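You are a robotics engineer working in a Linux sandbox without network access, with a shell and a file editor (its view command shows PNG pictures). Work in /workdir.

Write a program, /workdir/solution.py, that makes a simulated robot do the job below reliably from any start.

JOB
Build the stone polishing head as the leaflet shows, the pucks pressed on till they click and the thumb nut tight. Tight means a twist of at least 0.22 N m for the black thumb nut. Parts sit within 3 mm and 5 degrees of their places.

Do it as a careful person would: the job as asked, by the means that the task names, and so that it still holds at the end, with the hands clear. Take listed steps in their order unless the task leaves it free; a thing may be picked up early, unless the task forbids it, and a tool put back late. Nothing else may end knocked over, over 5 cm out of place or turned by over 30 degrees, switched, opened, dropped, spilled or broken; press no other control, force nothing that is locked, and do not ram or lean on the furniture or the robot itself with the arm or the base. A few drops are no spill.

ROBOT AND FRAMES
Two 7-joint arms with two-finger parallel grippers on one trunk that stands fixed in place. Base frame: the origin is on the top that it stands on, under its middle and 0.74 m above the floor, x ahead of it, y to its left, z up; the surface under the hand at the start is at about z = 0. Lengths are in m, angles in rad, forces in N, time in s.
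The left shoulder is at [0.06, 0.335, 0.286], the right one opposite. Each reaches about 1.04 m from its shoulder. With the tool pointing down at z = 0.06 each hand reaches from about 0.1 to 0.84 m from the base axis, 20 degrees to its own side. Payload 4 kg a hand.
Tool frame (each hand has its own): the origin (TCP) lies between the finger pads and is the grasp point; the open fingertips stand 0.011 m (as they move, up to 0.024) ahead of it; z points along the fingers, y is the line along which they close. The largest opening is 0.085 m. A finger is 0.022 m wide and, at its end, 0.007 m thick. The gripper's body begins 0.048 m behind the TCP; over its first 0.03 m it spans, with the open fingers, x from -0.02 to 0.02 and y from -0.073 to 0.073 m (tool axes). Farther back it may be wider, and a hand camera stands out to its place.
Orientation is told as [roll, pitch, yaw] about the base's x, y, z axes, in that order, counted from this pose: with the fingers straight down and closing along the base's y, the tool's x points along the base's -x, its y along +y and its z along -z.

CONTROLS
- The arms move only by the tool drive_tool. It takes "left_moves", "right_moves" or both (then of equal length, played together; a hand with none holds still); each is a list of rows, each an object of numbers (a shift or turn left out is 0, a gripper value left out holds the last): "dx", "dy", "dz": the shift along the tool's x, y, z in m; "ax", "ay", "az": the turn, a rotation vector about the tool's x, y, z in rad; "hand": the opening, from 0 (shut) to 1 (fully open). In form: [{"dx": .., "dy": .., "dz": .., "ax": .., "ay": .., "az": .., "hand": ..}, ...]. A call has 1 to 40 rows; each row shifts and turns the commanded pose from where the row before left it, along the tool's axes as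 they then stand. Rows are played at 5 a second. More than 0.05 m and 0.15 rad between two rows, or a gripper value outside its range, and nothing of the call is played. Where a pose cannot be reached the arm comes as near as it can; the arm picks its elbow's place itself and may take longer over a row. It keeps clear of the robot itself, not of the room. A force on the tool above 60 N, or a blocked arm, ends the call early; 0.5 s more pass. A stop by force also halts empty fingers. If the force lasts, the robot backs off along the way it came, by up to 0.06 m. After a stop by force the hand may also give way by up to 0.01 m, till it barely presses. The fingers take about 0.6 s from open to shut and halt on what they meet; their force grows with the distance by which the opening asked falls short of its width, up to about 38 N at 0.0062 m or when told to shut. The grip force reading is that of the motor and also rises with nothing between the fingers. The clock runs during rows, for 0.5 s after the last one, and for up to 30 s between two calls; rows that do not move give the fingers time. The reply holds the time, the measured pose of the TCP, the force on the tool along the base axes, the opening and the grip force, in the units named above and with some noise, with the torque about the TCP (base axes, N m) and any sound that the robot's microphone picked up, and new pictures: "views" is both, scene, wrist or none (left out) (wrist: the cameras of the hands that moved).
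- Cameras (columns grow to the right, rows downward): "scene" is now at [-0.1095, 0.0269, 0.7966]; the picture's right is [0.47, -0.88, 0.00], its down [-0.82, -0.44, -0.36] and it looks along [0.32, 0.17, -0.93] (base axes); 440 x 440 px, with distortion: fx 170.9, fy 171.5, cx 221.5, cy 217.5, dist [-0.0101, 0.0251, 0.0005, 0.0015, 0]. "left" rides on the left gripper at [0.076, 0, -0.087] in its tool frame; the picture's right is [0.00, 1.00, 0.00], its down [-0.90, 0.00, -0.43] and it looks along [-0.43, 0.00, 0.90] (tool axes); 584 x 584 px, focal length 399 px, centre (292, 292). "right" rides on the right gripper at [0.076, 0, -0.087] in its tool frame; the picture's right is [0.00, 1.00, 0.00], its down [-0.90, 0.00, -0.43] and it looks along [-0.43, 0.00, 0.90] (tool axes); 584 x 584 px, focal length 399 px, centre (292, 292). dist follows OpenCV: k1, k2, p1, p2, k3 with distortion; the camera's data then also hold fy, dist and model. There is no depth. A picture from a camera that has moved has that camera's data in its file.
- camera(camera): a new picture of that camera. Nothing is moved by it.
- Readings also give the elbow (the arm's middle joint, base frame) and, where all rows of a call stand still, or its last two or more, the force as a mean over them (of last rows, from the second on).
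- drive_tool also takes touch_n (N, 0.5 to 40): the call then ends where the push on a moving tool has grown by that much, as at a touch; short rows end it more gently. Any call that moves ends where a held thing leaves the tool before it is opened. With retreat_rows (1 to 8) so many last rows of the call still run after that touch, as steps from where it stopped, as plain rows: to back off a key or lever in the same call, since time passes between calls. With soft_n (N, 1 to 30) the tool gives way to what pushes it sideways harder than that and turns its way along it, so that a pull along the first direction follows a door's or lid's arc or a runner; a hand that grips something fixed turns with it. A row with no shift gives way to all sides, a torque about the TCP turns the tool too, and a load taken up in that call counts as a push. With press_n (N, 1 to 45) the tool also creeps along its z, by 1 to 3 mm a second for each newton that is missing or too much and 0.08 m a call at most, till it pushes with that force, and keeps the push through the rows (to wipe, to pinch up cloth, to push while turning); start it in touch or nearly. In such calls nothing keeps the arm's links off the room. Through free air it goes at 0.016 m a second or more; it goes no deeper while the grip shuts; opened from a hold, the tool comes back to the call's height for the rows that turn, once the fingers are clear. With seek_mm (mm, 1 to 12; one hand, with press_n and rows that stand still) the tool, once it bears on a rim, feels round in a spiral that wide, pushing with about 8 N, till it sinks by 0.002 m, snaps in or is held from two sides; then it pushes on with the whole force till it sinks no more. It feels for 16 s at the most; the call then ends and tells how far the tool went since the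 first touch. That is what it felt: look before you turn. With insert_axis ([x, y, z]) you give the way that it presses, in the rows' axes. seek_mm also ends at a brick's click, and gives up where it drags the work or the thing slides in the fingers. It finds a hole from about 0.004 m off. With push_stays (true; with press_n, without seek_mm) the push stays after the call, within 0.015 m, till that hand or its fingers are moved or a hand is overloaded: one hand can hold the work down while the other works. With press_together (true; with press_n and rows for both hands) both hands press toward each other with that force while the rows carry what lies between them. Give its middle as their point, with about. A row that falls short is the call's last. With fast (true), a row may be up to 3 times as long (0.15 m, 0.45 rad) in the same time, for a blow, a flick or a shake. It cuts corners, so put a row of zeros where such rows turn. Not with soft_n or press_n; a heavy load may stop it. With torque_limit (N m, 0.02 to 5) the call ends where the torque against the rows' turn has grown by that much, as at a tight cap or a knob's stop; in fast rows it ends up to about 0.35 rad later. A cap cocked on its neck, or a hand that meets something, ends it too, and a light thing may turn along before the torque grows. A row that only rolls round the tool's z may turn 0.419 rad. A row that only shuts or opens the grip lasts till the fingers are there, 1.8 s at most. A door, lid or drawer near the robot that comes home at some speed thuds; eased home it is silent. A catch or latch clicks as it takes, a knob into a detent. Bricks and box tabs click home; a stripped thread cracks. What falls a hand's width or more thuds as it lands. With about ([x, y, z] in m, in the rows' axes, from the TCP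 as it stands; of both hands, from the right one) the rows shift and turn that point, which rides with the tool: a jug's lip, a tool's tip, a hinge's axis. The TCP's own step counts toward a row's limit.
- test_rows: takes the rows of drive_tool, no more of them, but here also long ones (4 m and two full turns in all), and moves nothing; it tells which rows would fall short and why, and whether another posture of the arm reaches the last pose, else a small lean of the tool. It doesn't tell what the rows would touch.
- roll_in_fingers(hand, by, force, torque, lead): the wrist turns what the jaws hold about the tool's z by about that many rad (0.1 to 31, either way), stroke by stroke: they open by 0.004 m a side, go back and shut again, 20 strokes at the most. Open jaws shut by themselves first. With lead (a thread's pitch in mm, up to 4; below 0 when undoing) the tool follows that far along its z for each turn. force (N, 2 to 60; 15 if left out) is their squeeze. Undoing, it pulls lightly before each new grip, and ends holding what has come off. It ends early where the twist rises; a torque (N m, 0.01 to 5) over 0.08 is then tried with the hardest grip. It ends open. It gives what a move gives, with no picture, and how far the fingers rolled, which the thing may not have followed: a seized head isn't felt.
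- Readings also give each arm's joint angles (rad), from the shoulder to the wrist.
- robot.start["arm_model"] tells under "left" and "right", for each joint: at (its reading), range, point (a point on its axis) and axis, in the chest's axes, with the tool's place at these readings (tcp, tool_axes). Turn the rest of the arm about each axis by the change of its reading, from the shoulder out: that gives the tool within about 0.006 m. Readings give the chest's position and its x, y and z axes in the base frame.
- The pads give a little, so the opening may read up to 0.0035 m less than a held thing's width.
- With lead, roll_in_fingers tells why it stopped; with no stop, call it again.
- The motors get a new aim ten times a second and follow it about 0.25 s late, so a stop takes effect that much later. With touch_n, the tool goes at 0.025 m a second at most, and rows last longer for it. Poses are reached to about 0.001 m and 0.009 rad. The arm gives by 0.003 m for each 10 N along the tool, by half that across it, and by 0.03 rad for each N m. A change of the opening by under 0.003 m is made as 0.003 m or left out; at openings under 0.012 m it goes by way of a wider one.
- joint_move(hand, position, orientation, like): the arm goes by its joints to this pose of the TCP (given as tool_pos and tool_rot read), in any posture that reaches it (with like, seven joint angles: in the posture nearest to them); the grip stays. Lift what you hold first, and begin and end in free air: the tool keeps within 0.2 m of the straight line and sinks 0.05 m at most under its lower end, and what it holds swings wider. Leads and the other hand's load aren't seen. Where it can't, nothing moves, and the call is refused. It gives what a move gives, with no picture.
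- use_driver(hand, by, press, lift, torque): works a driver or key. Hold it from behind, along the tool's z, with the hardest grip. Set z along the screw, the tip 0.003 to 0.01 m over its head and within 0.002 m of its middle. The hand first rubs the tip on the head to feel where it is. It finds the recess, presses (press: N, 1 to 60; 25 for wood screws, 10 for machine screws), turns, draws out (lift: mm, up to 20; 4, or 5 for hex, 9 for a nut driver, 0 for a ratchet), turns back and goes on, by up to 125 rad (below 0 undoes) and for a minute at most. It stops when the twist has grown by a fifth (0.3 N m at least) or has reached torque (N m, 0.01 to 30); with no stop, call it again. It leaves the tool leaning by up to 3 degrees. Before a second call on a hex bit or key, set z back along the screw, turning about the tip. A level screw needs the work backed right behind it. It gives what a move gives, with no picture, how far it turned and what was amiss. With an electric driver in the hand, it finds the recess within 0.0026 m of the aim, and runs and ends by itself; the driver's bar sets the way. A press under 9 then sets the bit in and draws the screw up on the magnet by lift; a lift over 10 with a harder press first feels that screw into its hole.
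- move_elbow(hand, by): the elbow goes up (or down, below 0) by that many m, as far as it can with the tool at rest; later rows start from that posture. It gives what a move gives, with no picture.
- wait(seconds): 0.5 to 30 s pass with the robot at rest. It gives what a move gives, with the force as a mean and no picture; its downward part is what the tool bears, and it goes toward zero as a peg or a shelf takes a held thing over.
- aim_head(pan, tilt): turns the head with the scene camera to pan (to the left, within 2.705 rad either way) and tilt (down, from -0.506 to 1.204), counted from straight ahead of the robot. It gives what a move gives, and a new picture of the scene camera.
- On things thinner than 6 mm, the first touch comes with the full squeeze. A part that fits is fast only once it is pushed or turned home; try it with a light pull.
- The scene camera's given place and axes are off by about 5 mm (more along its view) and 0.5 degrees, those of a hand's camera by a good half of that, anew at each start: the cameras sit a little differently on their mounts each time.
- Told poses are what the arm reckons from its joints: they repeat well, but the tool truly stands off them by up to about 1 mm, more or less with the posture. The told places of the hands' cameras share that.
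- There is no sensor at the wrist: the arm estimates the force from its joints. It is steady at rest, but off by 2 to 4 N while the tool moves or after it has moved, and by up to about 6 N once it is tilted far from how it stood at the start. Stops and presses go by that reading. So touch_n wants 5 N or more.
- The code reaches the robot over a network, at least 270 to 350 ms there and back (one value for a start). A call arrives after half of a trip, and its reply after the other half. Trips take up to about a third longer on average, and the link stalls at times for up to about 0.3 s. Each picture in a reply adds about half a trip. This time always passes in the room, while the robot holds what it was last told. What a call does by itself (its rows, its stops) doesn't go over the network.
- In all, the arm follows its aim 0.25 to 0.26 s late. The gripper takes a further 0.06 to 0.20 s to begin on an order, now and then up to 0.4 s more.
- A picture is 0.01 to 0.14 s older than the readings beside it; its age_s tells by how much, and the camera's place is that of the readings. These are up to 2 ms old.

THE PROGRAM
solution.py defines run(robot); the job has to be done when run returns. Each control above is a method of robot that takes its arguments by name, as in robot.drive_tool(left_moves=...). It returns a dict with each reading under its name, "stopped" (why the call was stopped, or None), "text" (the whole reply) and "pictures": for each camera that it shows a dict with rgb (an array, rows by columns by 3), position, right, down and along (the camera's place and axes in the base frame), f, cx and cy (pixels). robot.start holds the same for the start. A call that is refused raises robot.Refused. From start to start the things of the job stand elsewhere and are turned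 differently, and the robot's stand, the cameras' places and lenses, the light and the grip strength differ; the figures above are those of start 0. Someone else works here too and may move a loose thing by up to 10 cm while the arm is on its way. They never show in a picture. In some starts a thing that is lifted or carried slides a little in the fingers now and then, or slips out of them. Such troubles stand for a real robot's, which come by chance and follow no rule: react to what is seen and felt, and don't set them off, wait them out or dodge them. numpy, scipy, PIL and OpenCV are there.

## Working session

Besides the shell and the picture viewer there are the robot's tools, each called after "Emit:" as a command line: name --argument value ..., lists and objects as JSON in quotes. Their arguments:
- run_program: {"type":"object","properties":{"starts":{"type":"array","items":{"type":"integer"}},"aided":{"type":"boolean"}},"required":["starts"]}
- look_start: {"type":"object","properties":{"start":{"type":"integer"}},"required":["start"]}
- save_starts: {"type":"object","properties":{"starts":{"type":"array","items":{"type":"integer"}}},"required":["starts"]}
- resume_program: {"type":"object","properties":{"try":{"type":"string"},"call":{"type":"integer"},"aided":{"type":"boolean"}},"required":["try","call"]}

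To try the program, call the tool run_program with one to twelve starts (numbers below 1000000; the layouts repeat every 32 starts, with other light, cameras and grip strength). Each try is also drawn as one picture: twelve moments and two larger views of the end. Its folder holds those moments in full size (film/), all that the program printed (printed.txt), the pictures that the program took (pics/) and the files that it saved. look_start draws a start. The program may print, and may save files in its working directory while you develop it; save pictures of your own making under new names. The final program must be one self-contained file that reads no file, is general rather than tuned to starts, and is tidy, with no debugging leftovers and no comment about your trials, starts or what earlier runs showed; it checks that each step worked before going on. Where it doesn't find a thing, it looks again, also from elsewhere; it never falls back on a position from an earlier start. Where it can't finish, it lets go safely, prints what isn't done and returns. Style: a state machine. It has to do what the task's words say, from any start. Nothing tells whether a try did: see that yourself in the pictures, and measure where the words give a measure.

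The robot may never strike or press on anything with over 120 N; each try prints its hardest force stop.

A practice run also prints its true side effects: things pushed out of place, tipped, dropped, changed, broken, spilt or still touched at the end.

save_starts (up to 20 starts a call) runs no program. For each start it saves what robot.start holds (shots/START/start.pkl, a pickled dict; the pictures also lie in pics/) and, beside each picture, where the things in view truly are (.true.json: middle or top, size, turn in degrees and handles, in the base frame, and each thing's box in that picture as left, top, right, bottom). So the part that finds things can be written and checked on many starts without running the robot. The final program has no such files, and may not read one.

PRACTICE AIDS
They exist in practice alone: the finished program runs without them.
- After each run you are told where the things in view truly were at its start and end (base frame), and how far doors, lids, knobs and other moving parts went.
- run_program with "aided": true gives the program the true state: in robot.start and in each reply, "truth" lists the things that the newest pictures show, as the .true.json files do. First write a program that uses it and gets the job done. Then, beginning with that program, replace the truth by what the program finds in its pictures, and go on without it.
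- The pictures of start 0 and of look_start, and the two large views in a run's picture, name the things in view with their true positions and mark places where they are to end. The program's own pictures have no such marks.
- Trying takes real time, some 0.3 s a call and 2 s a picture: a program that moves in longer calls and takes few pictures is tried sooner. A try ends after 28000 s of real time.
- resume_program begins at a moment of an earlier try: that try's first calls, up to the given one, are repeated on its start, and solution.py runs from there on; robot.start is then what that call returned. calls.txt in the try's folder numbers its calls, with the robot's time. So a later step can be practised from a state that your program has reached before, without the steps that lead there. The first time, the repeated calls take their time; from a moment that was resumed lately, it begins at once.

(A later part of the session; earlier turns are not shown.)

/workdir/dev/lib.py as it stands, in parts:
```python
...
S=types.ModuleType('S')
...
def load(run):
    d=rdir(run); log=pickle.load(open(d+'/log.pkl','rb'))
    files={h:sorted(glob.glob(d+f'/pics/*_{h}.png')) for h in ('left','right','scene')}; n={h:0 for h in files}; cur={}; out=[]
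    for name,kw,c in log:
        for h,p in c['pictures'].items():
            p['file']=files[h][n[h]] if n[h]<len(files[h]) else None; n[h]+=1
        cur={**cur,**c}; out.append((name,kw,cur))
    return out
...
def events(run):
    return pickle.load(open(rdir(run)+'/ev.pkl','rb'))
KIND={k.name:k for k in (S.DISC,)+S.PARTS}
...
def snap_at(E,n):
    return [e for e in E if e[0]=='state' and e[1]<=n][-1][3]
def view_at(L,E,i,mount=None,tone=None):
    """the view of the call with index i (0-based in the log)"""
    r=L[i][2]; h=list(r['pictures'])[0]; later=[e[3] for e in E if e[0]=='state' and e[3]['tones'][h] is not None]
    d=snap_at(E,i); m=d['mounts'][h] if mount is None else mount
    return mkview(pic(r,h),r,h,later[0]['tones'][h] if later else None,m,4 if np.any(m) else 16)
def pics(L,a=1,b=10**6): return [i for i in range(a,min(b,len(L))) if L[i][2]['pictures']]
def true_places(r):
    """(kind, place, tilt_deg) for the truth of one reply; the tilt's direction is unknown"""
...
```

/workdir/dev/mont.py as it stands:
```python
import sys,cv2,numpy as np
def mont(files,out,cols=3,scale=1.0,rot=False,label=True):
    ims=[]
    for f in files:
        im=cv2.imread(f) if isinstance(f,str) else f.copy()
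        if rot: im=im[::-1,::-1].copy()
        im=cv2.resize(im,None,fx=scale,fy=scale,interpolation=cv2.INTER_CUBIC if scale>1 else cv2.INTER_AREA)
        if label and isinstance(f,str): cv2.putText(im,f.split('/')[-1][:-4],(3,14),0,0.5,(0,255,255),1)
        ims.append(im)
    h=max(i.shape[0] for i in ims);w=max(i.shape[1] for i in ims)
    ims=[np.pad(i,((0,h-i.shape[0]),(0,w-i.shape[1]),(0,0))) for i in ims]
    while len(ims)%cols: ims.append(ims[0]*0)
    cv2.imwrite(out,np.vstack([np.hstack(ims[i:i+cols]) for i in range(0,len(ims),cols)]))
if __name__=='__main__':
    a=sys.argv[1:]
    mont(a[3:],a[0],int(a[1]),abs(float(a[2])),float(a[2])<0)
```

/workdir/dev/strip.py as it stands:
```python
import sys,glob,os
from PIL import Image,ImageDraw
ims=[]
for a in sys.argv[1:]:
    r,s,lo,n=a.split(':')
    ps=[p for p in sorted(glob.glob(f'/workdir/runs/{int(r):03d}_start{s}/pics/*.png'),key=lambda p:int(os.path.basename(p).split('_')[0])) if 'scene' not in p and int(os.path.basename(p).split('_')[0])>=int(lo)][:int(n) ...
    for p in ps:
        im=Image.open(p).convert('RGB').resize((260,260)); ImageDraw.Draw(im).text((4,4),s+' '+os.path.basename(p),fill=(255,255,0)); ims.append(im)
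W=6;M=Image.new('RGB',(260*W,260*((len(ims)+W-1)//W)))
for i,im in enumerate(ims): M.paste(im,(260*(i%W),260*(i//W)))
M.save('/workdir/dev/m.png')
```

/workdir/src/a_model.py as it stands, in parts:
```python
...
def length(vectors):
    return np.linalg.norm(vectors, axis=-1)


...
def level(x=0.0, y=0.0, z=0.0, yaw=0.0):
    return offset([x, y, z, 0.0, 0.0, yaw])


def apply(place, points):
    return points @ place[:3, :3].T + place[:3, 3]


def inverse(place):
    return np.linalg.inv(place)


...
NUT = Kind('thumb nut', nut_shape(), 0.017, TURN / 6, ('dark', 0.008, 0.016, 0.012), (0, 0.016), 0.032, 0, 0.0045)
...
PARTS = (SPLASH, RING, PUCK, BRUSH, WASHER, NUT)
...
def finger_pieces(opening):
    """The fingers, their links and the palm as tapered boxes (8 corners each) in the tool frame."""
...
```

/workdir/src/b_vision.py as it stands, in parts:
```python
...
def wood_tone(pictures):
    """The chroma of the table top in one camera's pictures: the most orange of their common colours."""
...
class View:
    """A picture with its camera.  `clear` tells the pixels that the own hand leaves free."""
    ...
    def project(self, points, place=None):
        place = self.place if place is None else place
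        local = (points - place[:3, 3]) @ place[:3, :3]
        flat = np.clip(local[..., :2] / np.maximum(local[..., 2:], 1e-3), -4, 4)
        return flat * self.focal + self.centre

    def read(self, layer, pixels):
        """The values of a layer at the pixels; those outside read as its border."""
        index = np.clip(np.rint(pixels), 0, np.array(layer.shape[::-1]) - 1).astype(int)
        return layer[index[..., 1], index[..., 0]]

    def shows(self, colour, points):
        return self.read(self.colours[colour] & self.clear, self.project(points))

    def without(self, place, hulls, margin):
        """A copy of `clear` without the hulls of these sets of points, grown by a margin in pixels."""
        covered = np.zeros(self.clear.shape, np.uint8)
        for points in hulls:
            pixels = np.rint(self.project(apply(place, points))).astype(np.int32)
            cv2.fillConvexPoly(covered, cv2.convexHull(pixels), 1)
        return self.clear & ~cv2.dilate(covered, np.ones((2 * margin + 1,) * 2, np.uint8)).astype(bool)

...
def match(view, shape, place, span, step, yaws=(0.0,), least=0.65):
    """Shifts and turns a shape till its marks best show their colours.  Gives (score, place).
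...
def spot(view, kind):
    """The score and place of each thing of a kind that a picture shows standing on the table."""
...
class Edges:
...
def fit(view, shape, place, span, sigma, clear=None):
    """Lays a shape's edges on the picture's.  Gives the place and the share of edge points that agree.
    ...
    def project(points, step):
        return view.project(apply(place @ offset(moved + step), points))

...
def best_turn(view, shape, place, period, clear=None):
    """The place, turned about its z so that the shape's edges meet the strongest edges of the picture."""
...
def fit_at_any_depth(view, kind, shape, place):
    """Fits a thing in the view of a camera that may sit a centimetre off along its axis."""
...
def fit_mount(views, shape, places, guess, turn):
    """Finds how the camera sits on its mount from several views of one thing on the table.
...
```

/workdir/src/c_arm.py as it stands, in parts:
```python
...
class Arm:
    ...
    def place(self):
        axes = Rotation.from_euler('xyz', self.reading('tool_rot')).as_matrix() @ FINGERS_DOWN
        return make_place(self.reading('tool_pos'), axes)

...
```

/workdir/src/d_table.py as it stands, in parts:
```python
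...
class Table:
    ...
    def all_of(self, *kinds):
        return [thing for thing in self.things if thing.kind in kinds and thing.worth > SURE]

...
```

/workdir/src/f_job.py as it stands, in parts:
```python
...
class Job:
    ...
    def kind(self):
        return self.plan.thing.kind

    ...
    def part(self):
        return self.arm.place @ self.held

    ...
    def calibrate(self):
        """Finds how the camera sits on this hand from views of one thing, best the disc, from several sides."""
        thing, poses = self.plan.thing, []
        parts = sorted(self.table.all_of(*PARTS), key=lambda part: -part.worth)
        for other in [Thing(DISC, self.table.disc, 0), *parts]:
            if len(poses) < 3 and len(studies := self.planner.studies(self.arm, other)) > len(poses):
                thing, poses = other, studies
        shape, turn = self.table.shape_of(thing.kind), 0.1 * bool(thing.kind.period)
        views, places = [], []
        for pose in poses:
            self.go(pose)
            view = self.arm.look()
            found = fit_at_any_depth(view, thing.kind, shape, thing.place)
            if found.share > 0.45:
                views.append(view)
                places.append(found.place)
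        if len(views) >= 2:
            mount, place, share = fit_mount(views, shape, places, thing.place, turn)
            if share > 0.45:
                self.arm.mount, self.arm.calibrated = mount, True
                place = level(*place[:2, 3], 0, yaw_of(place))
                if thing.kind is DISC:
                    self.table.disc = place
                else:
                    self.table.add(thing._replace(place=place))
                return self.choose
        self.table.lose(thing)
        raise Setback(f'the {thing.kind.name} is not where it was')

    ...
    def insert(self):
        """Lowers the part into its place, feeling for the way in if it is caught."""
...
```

View /workdir/dev/m.png

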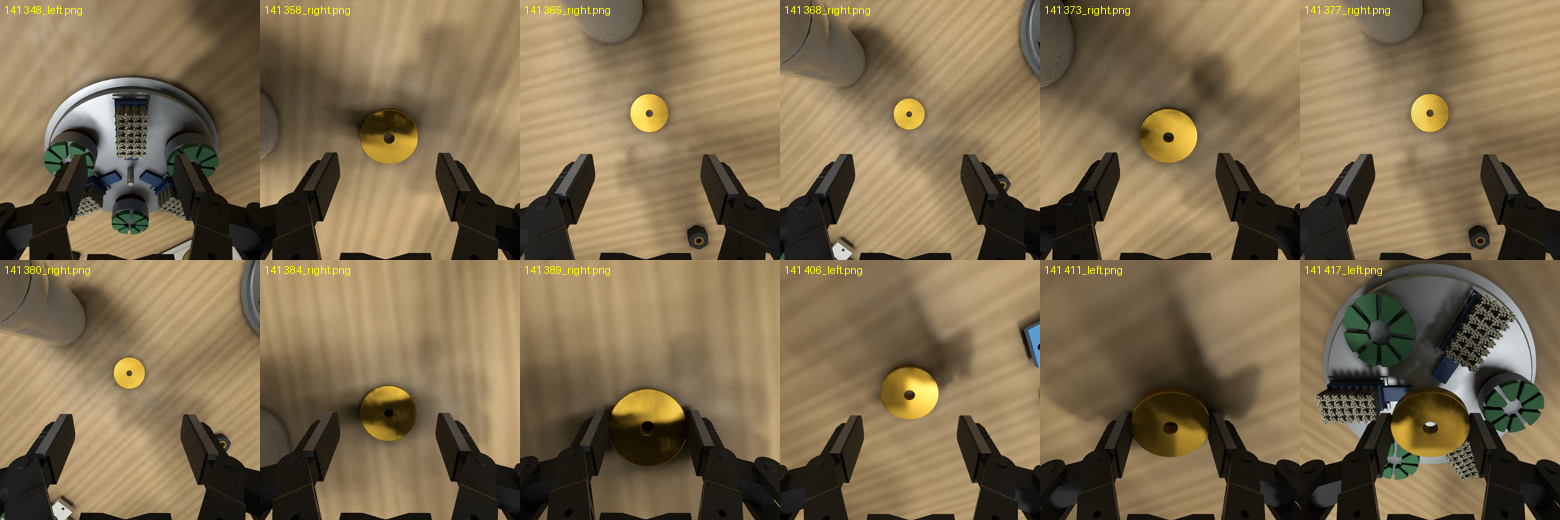

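```bash
cd /workdir/dev && cat > t_w.py <<'E'
import sys,glob,json,os,numpy as np
from PIL import Image
sys.path.insert(0,'/workdir'); import solution as S
d='/workdir/runs/024_start141/pics/'
def pic(n):
    j=json.load(open(d+n+'.json')); j['rgb']=np.array(Image.open(d+n+'.png').convert('RGB')); return j
ns=sorted((os.path.basename(p)[:-4] for p in glob.glob(d+'*right.png')),key=lambda s:int(s.split('_')[0]))
print(ns[:8]); tone=S.wood_tone([pic(n) for n in ns[1:5]]); print(tone)
ims=[]
for n in('358_right','365_right','368_right','373_right','384_right'):
    v=S.View(pic(n),tone); v.clear=v.without(v.told@S.inverse(S.CAMERA),S.finger_pieces(0.068),4)
    k=S.WASHER; sc,pl=S.match(v,k.shape,S.level(.213,.341),.012,.001,least=.2)
    p2=S.fit(v,k.shape,pl,(.008,.008,0,0,0,0),(.005,.005,0,0,0,0)).place
    f=S.fit(v,k.shape,p2,(.002,.002,.0015,0,0,0),(.003,.003,.001,0,0,0))
    sh=[v.shows(c,S.apply(f.place,p)).mean() for c,p in k.shape.marks]
    print(n,'score %.2f share %.2f'%(sc,f.share),f.place[:3,3].round(4),np.round(sh,2),[(round(s,2)) for s,_ in S.spot(v,k)])
    m=np.zeros((584,584,3),np.uint8); m[v.colours['wood']]=(120,80,40); m[v.colours['brass']]=(255,255,0)
    ims.append(np.vstack([v.rgb.astype(np.uint8)[150:450,140:440],m[150:450,140:440]]))
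Image.fromarray(np.hstack(ims)).save('m.png')
E
python3 t_w.py
```

```text
['000_right', '006_right', '008_right', '011_right', '014_right', '115_right', '119_right', '122_right']
[ 0.15448847 -0.29473624]
358_right score 1.00 share 0.74 [ 2.102e-01  3.420e-01 -2.000e-04] [1.   0.88] [np.float64(1.0)]
365_right score 1.00 share 0.95 [ 0.2106  0.34   -0.0007] [1. 1.] [np.float64(1.0)]
368_right score 1.00 share 1.00 [ 0.2103  0.3409 -0.0005] [1. 1.] [np.float64(1.0)]
373_right score 1.00 share 0.82 [ 0.2103  0.3407 -0.0004] [1.   0.88] [np.float64(1.0)]
384_right score 1.00 share 0.85 [ 0.2108  0.3419 -0.0006] [1. 1.] [np.float64(1.0)]
```

View /workdir/dev/m.png

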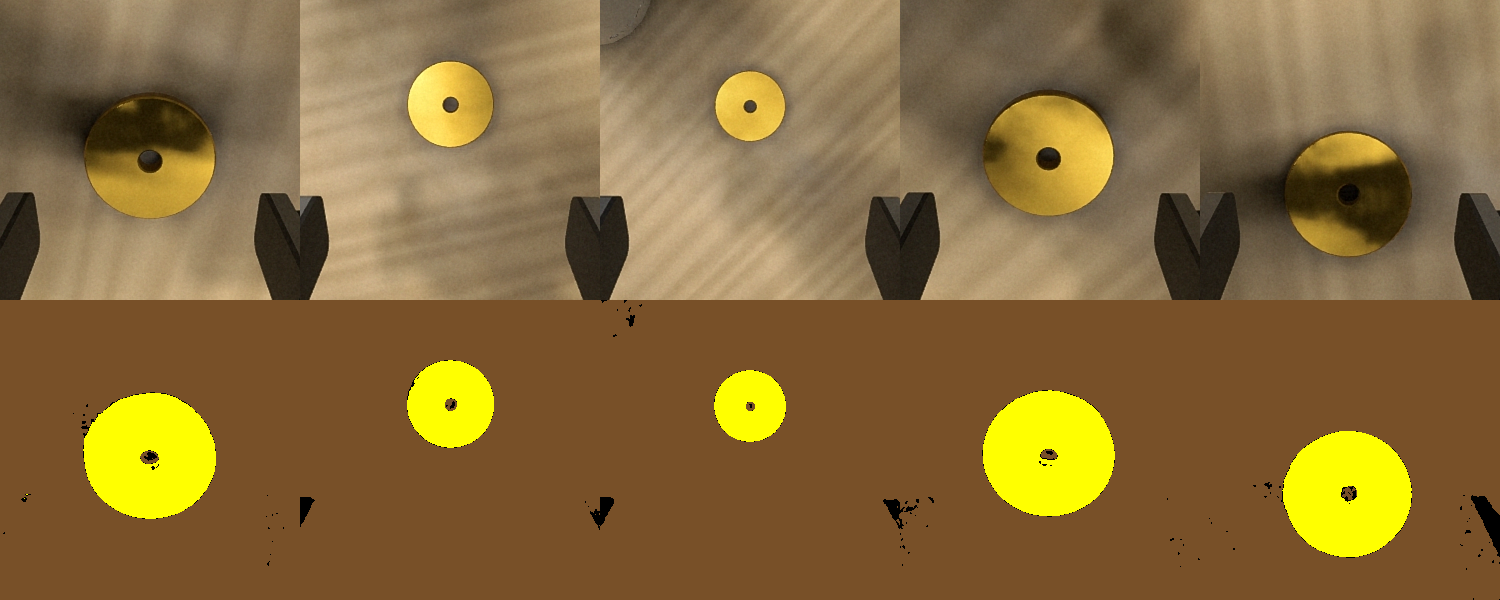

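```bash
cd /workdir/dev && ls ../runs/024_start141/pics/*right.png | xargs -n1 basename | tr '\n' ' ' && python3 strip.py 24:141:110:12
```

```text
000_right.png 006_right.png 008_right.png 011_right.png 014_right.png 115_right.png 119_right.png 122_right.png 128_right.png 133_right.png 140_right.png 358_right.png 365_right.png 368_right.png 373_right.png 377_right.png 380_right.png 384_right.png 389_right.png 541_right.png 
```

View /workdir/dev/m.png

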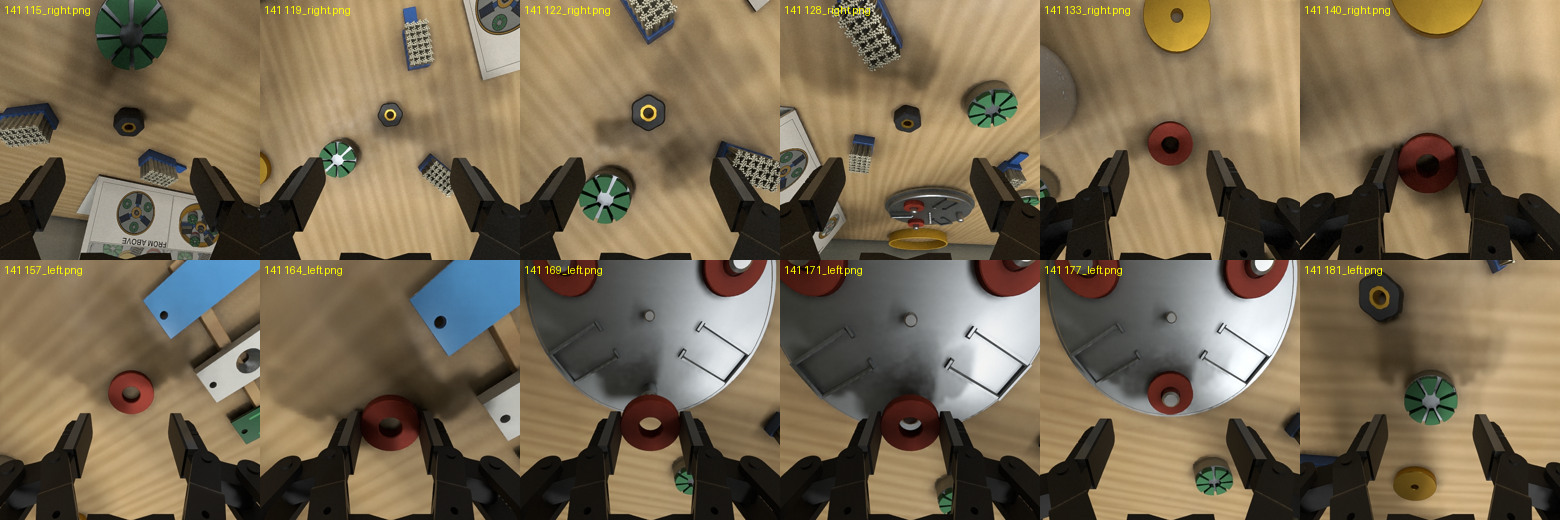

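```bash
cd /workdir/dev && cat > t_w2.py <<'E'
import sys,glob,json,os,numpy as np
from PIL import Image
sys.path.insert(0,'/workdir'); import solution as S
np.set_printoptions(suppress=True,precision=2)
d='/workdir/runs/024_start141/pics/'
def pic(n):
    j=json.load(open(d+n+'_right.json')); j['rgb']=np.array(Image.open(d+n+'_right.png').convert('RGB')); return j
tone=S.wood_tone([pic(n) for n in('006','008','011','014')])
def view(n,m=np.zeros(6),o=0.068):
    v=S.View(pic(n),tone,m); v.clear=v.without(v.told@S.inverse(S.CAMERA),S.finger_pieces(o),4); return v
k=S.NUT
for yaw in (80,):
    g=S.level(.428,.358,0,np.radians(yaw)); vs=[view(n,o=.085) for n in('115','119','122','128')]
    g=S.best_turn(vs[2],k.shape,S.match(vs[2],k.shape,g,.01,.001)[1],k.period)
    fs=[S.fit_at_any_depth(v,k,k.shape,g) for v in vs]
    for f in fs: print('%.2f'%f.share,f.place[:3,3]*1e3)
    ok=[i for i,f in enumerate(fs) if f.share>.45]
    m,pl,sh=S.fit_mount([vs[i] for i in ok],k.shape,[fs[i].place for i in ok],g,.1); print('mount',m*1e3,pl[:3,3]*1e3,sh)
k=S.WASHER
def check(m):
  for n in('358','365','368','373','384'):
    v=view(n,m); sc,pl=S.match(v,k.shape,S.level(.213,.341),.012,.001,least=.2)
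    p2=S.fit(v,k.shape,pl,(.008,.008,0,0,0,0),(.005,.005,0,0,0,0)).place
    f=S.fit(v,k.shape,p2,(.002,.002,.0015,0,0,0),(.003,.003,.001,0,0,0)); print(n,'score %.2f share %.2f'%(sc,f.share),f.place[:3,3]*1e3)
check(m)
vs=[view(n) for n in('358','365','368','373','384')]; g=S.level(.213,.341)
fs=[S.fit_at_any_depth(v,k,k.shape,g) for v in vs]; m2,pl,sh=S.fit_mount(vs,k.shape,[f.place for f in fs],g,0); print('mount from washer',m2*1e3,pl[:3,3]*1e3,sh); check(m2)
E
python3 t_w2.py
```

```text
0.86 [426.17 355.88  -0.56]
0.88 [426.24 360.55  13.95]
0.92 [427.49 360.54  10.92]
0.84 [429.26 356.06   0.31]
mount [ 1.14  0.66  8.68 -0.67  2.34  0.34] [427.23 357.85  -0.  ] 0.5880149812734082
358 score 1.00 share 0.49 [210.49 342.49  -0.27]
365 score 1.00 share 0.35 [213.59 342.07  -0.18]
368 score 1.00 share 0.52 [213.42 340.24  -0.19]
373 score 1.00 share 0.41 [213.14 340.54  -0.14]
384 score 1.00 share 0.55 [212.26 340.03  -0.03]
mount from washer [ 1.11  0.65 -0.95 -1.29 -0.09  0.32] [211.68 340.87  -0.06] 0.7797147385103012
358 score 1.00 share 0.68 [211.46 341.28   0.22]
365 score 1.00 share 0.94 [211.74 340.79  -0.51]
368 score 1.00 share 1.00 [211.68 340.95  -0.41]
373 score 1.00 share 0.78 [211.59 340.92   0.35]
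384 score 1.00 share 0.82 [211.69 340.79  -0.05]
```

```bash
cd /workdir/dev && cat lib.py && ls ../runs | sed 's/_start.*//' | sort | uniq -c | tail -14
```

```text
import glob,sys,types,pickle,json
import numpy as np,cv2
S=types.ModuleType('S')
for f in sorted(glob.glob('/workdir/src/*.py')): exec(compile(open(f).read(),f,'exec'),S.__dict__)
sys.path.insert(0,'/workdir/dev')
from mont import mont
np.set_printoptions(suppress=True,precision=4,linewidth=170)
def tool(r,h): return S.make_place(r[h+'_tool_pos'],S.Rotation.from_euler('xyz',r[h+'_tool_rot']).as_matrix()@np.diag([-1.,1,-1]))
def mkview(p,r,h,tone=None,mount=np.zeros(6),margin=14):
    v=S.View(p,S.wood_tone([p]) if tone is None else tone,mount)
    if h!='scene': v.clear=v.without(tool(r,h),S.finger_pieces(r[h+'_grip_width']),margin)
    return v
def draw(v,items,scale=1.0,crop=None,mask=True,gamma=0.75):
    im=(255*(v.rgb[...,::-1]/255)**gamma).astype('u1').copy()
    if mask: im[cv2.morphologyEx(v.clear.astype('u1'),cv2.MORPH_GRADIENT,np.ones((2,2)))>0]=(255,0,255)
    im=cv2.resize(im,None,fx=scale,fy=scale,interpolation=cv2.INTER_CUBIC)
    for k,(sh,pl) in enumerate(items):
        e=S.Edges(v,sh,pl)
        for u in v.project(S.apply(pl,e.points)): cv2.circle(im,tuple(np.round(((u+.5)*scale-.5)*16).astype(int)),int(9*scale**.5),[(0,255,255),(255,255,0),(0,0,255)][k%3],-1,cv2.LINE_AA,shift=4)
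    if crop is not None:
        c=v.project(crop[0]);im=cv2.getRectSubPix(im,(int(crop[1]*scale),)*2,(float(c[0]*scale),float(c[1]*scale)))
    return im[::-1,::-1].copy()
NAMES={'red cushion ring':'RING','green polishing puck':'PUCK','blue brush block':'BRUSH','brass clamp washer':'WASHER','black thumb nut':'NUT','yellow splash ring':'SPLASH','drive disc':'DISC'}
def truth(things):
    out=[]
    for t in things:
        if t['name'] in NAMES:
            k=getattr(S,NAMES[t['name']]);y=np.radians(t['yaw']);pl=S.level(*t['centre'][:2],t['foot_top_z'][0],y)
            if k is S.BRUSH: pl=pl@S.level(0.0135)
            if k is S.DISC: pl=pl@S.level(yaw=np.pi/2)
            out.append((k,pl))
    return out
def rdir(run):
    a,_,b=str(run).partition(':'); return glob.glob(f'/workdir/runs/{int(a):03d}_start{b or "*"}')[0]
def load(run):
    d=rdir(run); log=pickle.load(open(d+'/log.pkl','rb'))
    files={h:sorted(glob.glob(d+f'/pics/*_{h}.png')) for h in ('left','right','scene')}; n={h:0 for h in files}; cur={}; out=[]
    for name,kw,c in log:
        for h,p in c['pictures'].items():
            p['file']=files[h][n[h]] if n[h]<len(files[h]) else None; n[h]+=1
        cur={**cur,**c}; out.append((name,kw,cur))
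    return out
def pic(r,h):
    p=dict(r['pictures'][h]); p['rgb']=cv2.imread(p['file'])[...,::-1].copy(); return p
def events(run):
    return pickle.load(open(rdir(run)+'/ev.pkl','rb'))
KIND={k.name:k for k in (S.DISC,)+S.PARTS}
def tr(r):
    t=r.get('truth') or []
    return t['things'] if isinstance(t,dict) else t
def snap_at(E,n):
    return [e for e in E if e[0]=='state' and e[1]<=n][-1][3]
def view_at(L,E,i,mount=None,tone=None):
    """the view of the call with index i (0-based in the log)"""
    r=L[i][2]; h=list(r['pictures'])[0]; later=[e[3] for e in E if e[0]=='state' and e[3]['tones'][h] is not None]
    d=snap_at(E,i); m=d['mounts'][h] if mount is None else mount
    return mkview(pic(r,h),r,h,later[0]['tones'][h] if later else None,m,4 if np.any(m) else 16)
def pics(L,a=1,b=10**6): return [i for i in range(a,min(b,len(L))) if L[i][2]['pictures']]
def true_places(r):
    """(kind, place, tilt_deg) for the truth of one reply; the tilt's direction is unknown"""
    out=[]
    for t in tr(r):
        if t['name'] in NAMES:
            k=getattr(S,NAMES[t['name']]); H={'RING':10,'PUCK':22,'BRUSH':34,'WASHER':9,'NUT':16,'SPLASH':28,'DISC':43}[NAMES[t['name']]]/1000
            pl=S.level(*t['centre'][:2],(t['foot_top_z'][0]+t['foot_top_z'][1])/2-H/2,np.radians(t['yaw']))
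            if k is S.BRUSH: pl=pl@S.level(0.0135)
            if k is S.DISC: pl=pl@S.level(yaw=np.pi/2)
            out.append((k,pl,t['tilt']))
    return out
def rebuild(run,n):
    """Body, Table, Planner as they stood at call n of a run (the wood map is rebuilt from its pictures)"""
    L=load(run);E=events(run);d=snap_at(E,n)
    class R: start=L[0][2]
    b=S.Body(R); b.readings=dict(L[min(n,len(L))-1][2]); tb=S.Table(b.arms); ST=[e for e in E if e[0]=='state']
    for a in b.arms: a.tone=d['tones'][a.name]; a.mount=d['mounts'][a.name]; a.calibrated=bool(np.any(a.mount))
    for i in pics(L,1,n):
        st=[e for e in ST if e[1]<=i][-1][2]
        if st in('survey','search','approach'):
            r=L[i][2];h=list(r['pictures'])[0];a=b.arms[h=='right']; p=pic(r,h); tb.map_colours(b.mask(S.View(p,S.wood_tone([p])),r) if h=='scene' else a.view(p,r))
    tb.outline=d['outline'];tb.leaflets=d['leaflets'];tb.disc=d['disc'];tb.things=[S.Thing(KIND[k],p,w) for k,p,w in d['things']]
    tb.mount({st:st.site for k,st in enumerate(S.STEPS) if k not in d['todo']})
    return b,tb,S.Planner(tb),d
      2 011
      1 012
      1 013
      4 014
      1 015
      4 016
      4 017
      8 018
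      6 019
     10 020
     10 021
      8 022
      8 023
     10 024
```

```bash
cd /workdir/dev && cat > t_cal0.py <<'E'
from lib import *
import collections
cases=[]
for d in sorted(glob.glob('/workdir/runs/0[12]*_start*')):
    r=int(d.split('/')[-1][:3])
    if r<16 or r==24: continue
    run=f"{r}:{d.split('start')[1]}"
    try: L=load(run);E=events(run)
    except Exception as e: continue
    ST=[e for e in E if e[0]=='state']
    for a,b in zip(ST,ST[1:]):
        if a[2]=='calibrate':
            h=a[3]['arm']; idx=pics(L,a[1],b[1])
            if not idx: continue
            v=view_at(L,E,idx[0]); T=[t for i in idx for t in true_places(L[i][2])]
            # thing nearest to the aim of the view
            k=min(T,key=lambda t:S.length(v.project(t[1][:3,3])-[292,260]))
            sh=[e[3][0] for e in E if e[0]=='fit' and e[2]=='approach' and e[1]>b[1] and h in L[e[1]-1][2]['pictures']][1::2]
            cases.append((run,h,idx,k[0].name,a[1]))
            if k[0] is not S.DISC: print(run,h,len(idx),k[0].name,(b[3]['mounts'][h]*1e3).round(1),np.round(sh,2)[:6])
pickle.dump(cases,open('cal.pkl','wb')); print(collections.Counter(c[3] for c in cases))
E
python3 t_cal0.py
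```

```text
16:11 right 4 cushion ring [-0.7  1.4  3.4 -0.2 -2.2 -0.2] []
18:33 right 3 brush block [ 0.1  0.3 -1.9 -1.2 -1.4 -0.3] []
18:43 right 1 cushion ring [0. 0. 0. 0. 0. 0.] []
18:43 right 1 cushion ring [0. 0. 0. 0. 0. 0.] []
18:53 right 4 cushion ring [-0.3 -1.2 -1.4  2.3 -0.2  0.4] [0.69]
20:45 right 3 washer [-1.7 -0.1 -1.9  0.6  0.9 -0.3] [0.8]
20:51 right 3 cushion ring [-0.9 -0.7  1.  -1.9  4.8  0.7] []
20:65 right 4 thumb nut [ 0.6 -3.6  1.1  2.2 -0.1 -0.2] []
20:75 right 4 brush block [-0.7 -0.8  1.4 -2.   1.8  1. ] []
21:42 right 4 thumb nut [-0.6  1.5  8.  -3.8 -0.7 -0.1] [0.77]
21:83 right 4 puck [ 0.5 -4.4 -0.8 -4.3 -0.5  0.1] [0.95]
22:49 right 4 washer [ 1.2 -0.8 -4.6 -0.9  1.4  0.4] [0.95]
22:85 right 4 cushion ring [-0.5  0.3  2.5  1.3 -2.6 -0.3] [0.87 0.66]
Counter({'drive disc': 91, 'cushion ring': 6, 'brush block': 2, 'washer': 2, 'thumb nut': 2, 'puck': 1})
```

```bash
cd /workdir/dev && cat > t_cal1.py <<'E'
from lib import *
import time
from PIL import Image
cases=pickle.load(open('cal.pkl','rb'))
def joint(views,kind,shape,place):
    turn=0.1*bool(kind.period); out=[]
    for depth in np.linspace(-0.012,0.012,7):
        vs,ps=[],[]
        for v in views:
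            _,start=S.match(v,kind.shape,S.level(*depth*v.place[:3,2])@place,0.012,0.0015)
            f=S.fit(v,shape,start,(0.003,0.003,0,0,0,turn),(0.01,0.01,0.002,0.01,0.01,turn))
            vs.append(v);ps.append(f.place)
        m,p,sh=S.fit_mount(vs,shape,ps,place,turn); out.append((sh,m))
    return out
def old(views,kind,shape,place):
    fs=[(v,S.fit_at_any_depth(v,kind,shape,place)) for v in views]; fs=[x for x in fs if x[1].share>.45]
    m,p,sh=S.fit_mount([v for v,f in fs],shape,[f.place for v,f in fs],place,0.1*bool(kind.period)); return sh,m
def show(name,views,kind,shape,place):
    sh,m=old(views,kind,shape,place); o=joint(views,kind,shape,place); b=max(o,key=lambda x:x[0])
    print(name,kind.name,'old %.2f'%sh,(m*1e3).round(1)[:3],'new %.2f'%b[0],(b[1]*1e3).round(1)[:3],' '.join('%.2f@%.0f'%(s,m[2]*1e3) for s,m in o))
d='/workdir/runs/024_start141/pics/'
def pc(n):
    j=json.load(open(d+n+'_right.json')); j['rgb']=np.array(Image.open(d+n+'_right.png').convert('RGB')); return j
tone=S.wood_tone([pc(n) for n in('006','008','011','014')]); vs=[]
for n in('115','119','122','128'):
    v=S.View(pc(n),tone); v.clear=v.without(v.told@S.inverse(S.CAMERA),S.finger_pieces(.085),16); vs.append(v)
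show('24:141',vs,S.NUT,S.NUT.shape,S.best_turn(vs[2],S.NUT.shape,S.match(vs[2],S.NUT.shape,S.level(.428,.358),.01,.001)[1],S.NUT.period))
for run,h,idx,k,n in cases:
    if k=='drive disc' or len(idx)<2: continue
    L=load(run);E=events(run); views=[view_at(L,E,i,mount=np.zeros(6)) for i in idx]; sn=snap_at(E,n)
    t=min([t for t in sn['things'] if t[0]==k],key=lambda t:S.length(views[0].project(t[1][:3,3])-[292,260]))
    show(run,views,KIND[k],KIND[k].shape,t[1])
E
python3 t_cal1.py
```

```text
24:141 thumb nut old 0.58 [1.2 0.6 8.7] new 0.64 [1.  0.5 2.4] 0.61@9 0.59@9 0.57@6 0.64@2 0.64@2 0.64@2 0.64@2
16:11 cushion ring old 0.90 [-0.7  1.4  3.4] new 0.90 [-0.8  1.4  3.4] 0.81@3 0.90@3 0.90@3 0.90@3 0.90@3 0.87@3 0.43@3
18:33 brush block old 0.68 [ 0.1  0.3 -1.9] new 0.67 [ 0.6 -0.3 -2.2] 0.44@-1 0.59@2 0.63@-3 0.59@-2 0.67@-2 0.53@-6 0.57@-9
18:53 cushion ring old 0.92 [-0.3 -1.2 -1.4] new 0.92 [-0.3 -1.2 -1.4] 0.33@3 0.92@-1 0.92@-1 0.92@-1 0.92@-1 0.59@-2 0.34@-6
20:45 washer old 0.69 [-1.7 -0.1 -1.9] new 0.71 [-1.7 -0.2 -1.9] 0.34@3 0.35@4 0.67@-2 0.69@-2 0.69@-2 0.71@-2 0.42@-8
20:51 cushion ring old 0.88 [-0.9 -0.7  1. ] new 0.89 [-0.9 -0.7  1. ] 0.86@1 0.88@1 0.88@1 0.88@1 0.89@1 0.45@2 0.86@1
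20:65 thumb nut old 0.60 [ 0.6 -3.6  1.1] new 0.60 [ 0.6 -3.6  1.1] 0.55@1 0.59@1 0.60@1 0.60@1 0.60@1 0.59@1 0.56@1
20:75 brush block old 0.62 [-0.7 -0.8  1.4] new 0.65 [-0.5 -0.7  0.7] 0.45@1 0.58@1 0.63@1 0.65@1 0.50@-0 0.50@-5 0.48@-10
21:42 thumb nut old 0.62 [-0.6  1.5  8. ] new 0.62 [-0.6  1.5  8. ] 0.62@8 0.62@8 0.62@8 0.60@8 0.40@7 0.25@2 0.22@-5
21:83 puck old 0.64 [ 0.5 -4.4 -0.8] new 0.65 [ 0.5 -4.4 -0.8] 0.31@3 0.40@-0 0.64@-1 0.64@-1 0.65@-1 0.36@-5 0.32@-8
22:49 washer old 0.72 [ 1.2 -0.8 -4.6] new 0.72 [ 1.2 -0.8 -4.6] 0.22@10 0.29@3 0.57@-3 0.68@-4 0.72@-5 0.72@-5 0.71@-5
22:85 cushion ring old 0.93 [-0.5  0.3  2.5] new 0.93 [-0.5  0.3  2.5] 0.93@3 0.93@3 0.93@3 0.93@3 0.93@3 0.34@-0 0.35@0
```

```bash
cd /workdir && cp -r src src_024 && python3 - <<'E'
p='src/f_job.py'; s=open(p).read()
old="""        parts = sorted(self.table.all_of(*PARTS), key=lambda part: -part.worth)
"""
new="""        # The nut is too small to tell the camera's distance well, so it is the last choice.
        parts = sorted(self.table.all_of(*PARTS), key=lambda part: (part.kind is NUT, -part.worth))
"""
assert s.count(old)==1; open(p,'w').write(s.replace(old,new))
E
python3 dev/build.py && ls runs/024_start134/pics/*.png | xargs -n1 basename | tail -16 | tr '\n' ' ' && cd dev && python3 strip.py 24:134:$(ls ../runs/024_start134/pics/*.png | xargs -n1 basename | tail -18 | head -1 | cut -d_ -f1):18
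```

```text
1969 lines
434_left.png 439_left.png 441_left.png 681_left.png 686_left.png 691_left.png 699_left.png 703_left.png 708_left.png 714_left.png 716_left.png 732_left.png 737_left.png 741_left.png 743_left.png 750_left.png 
```

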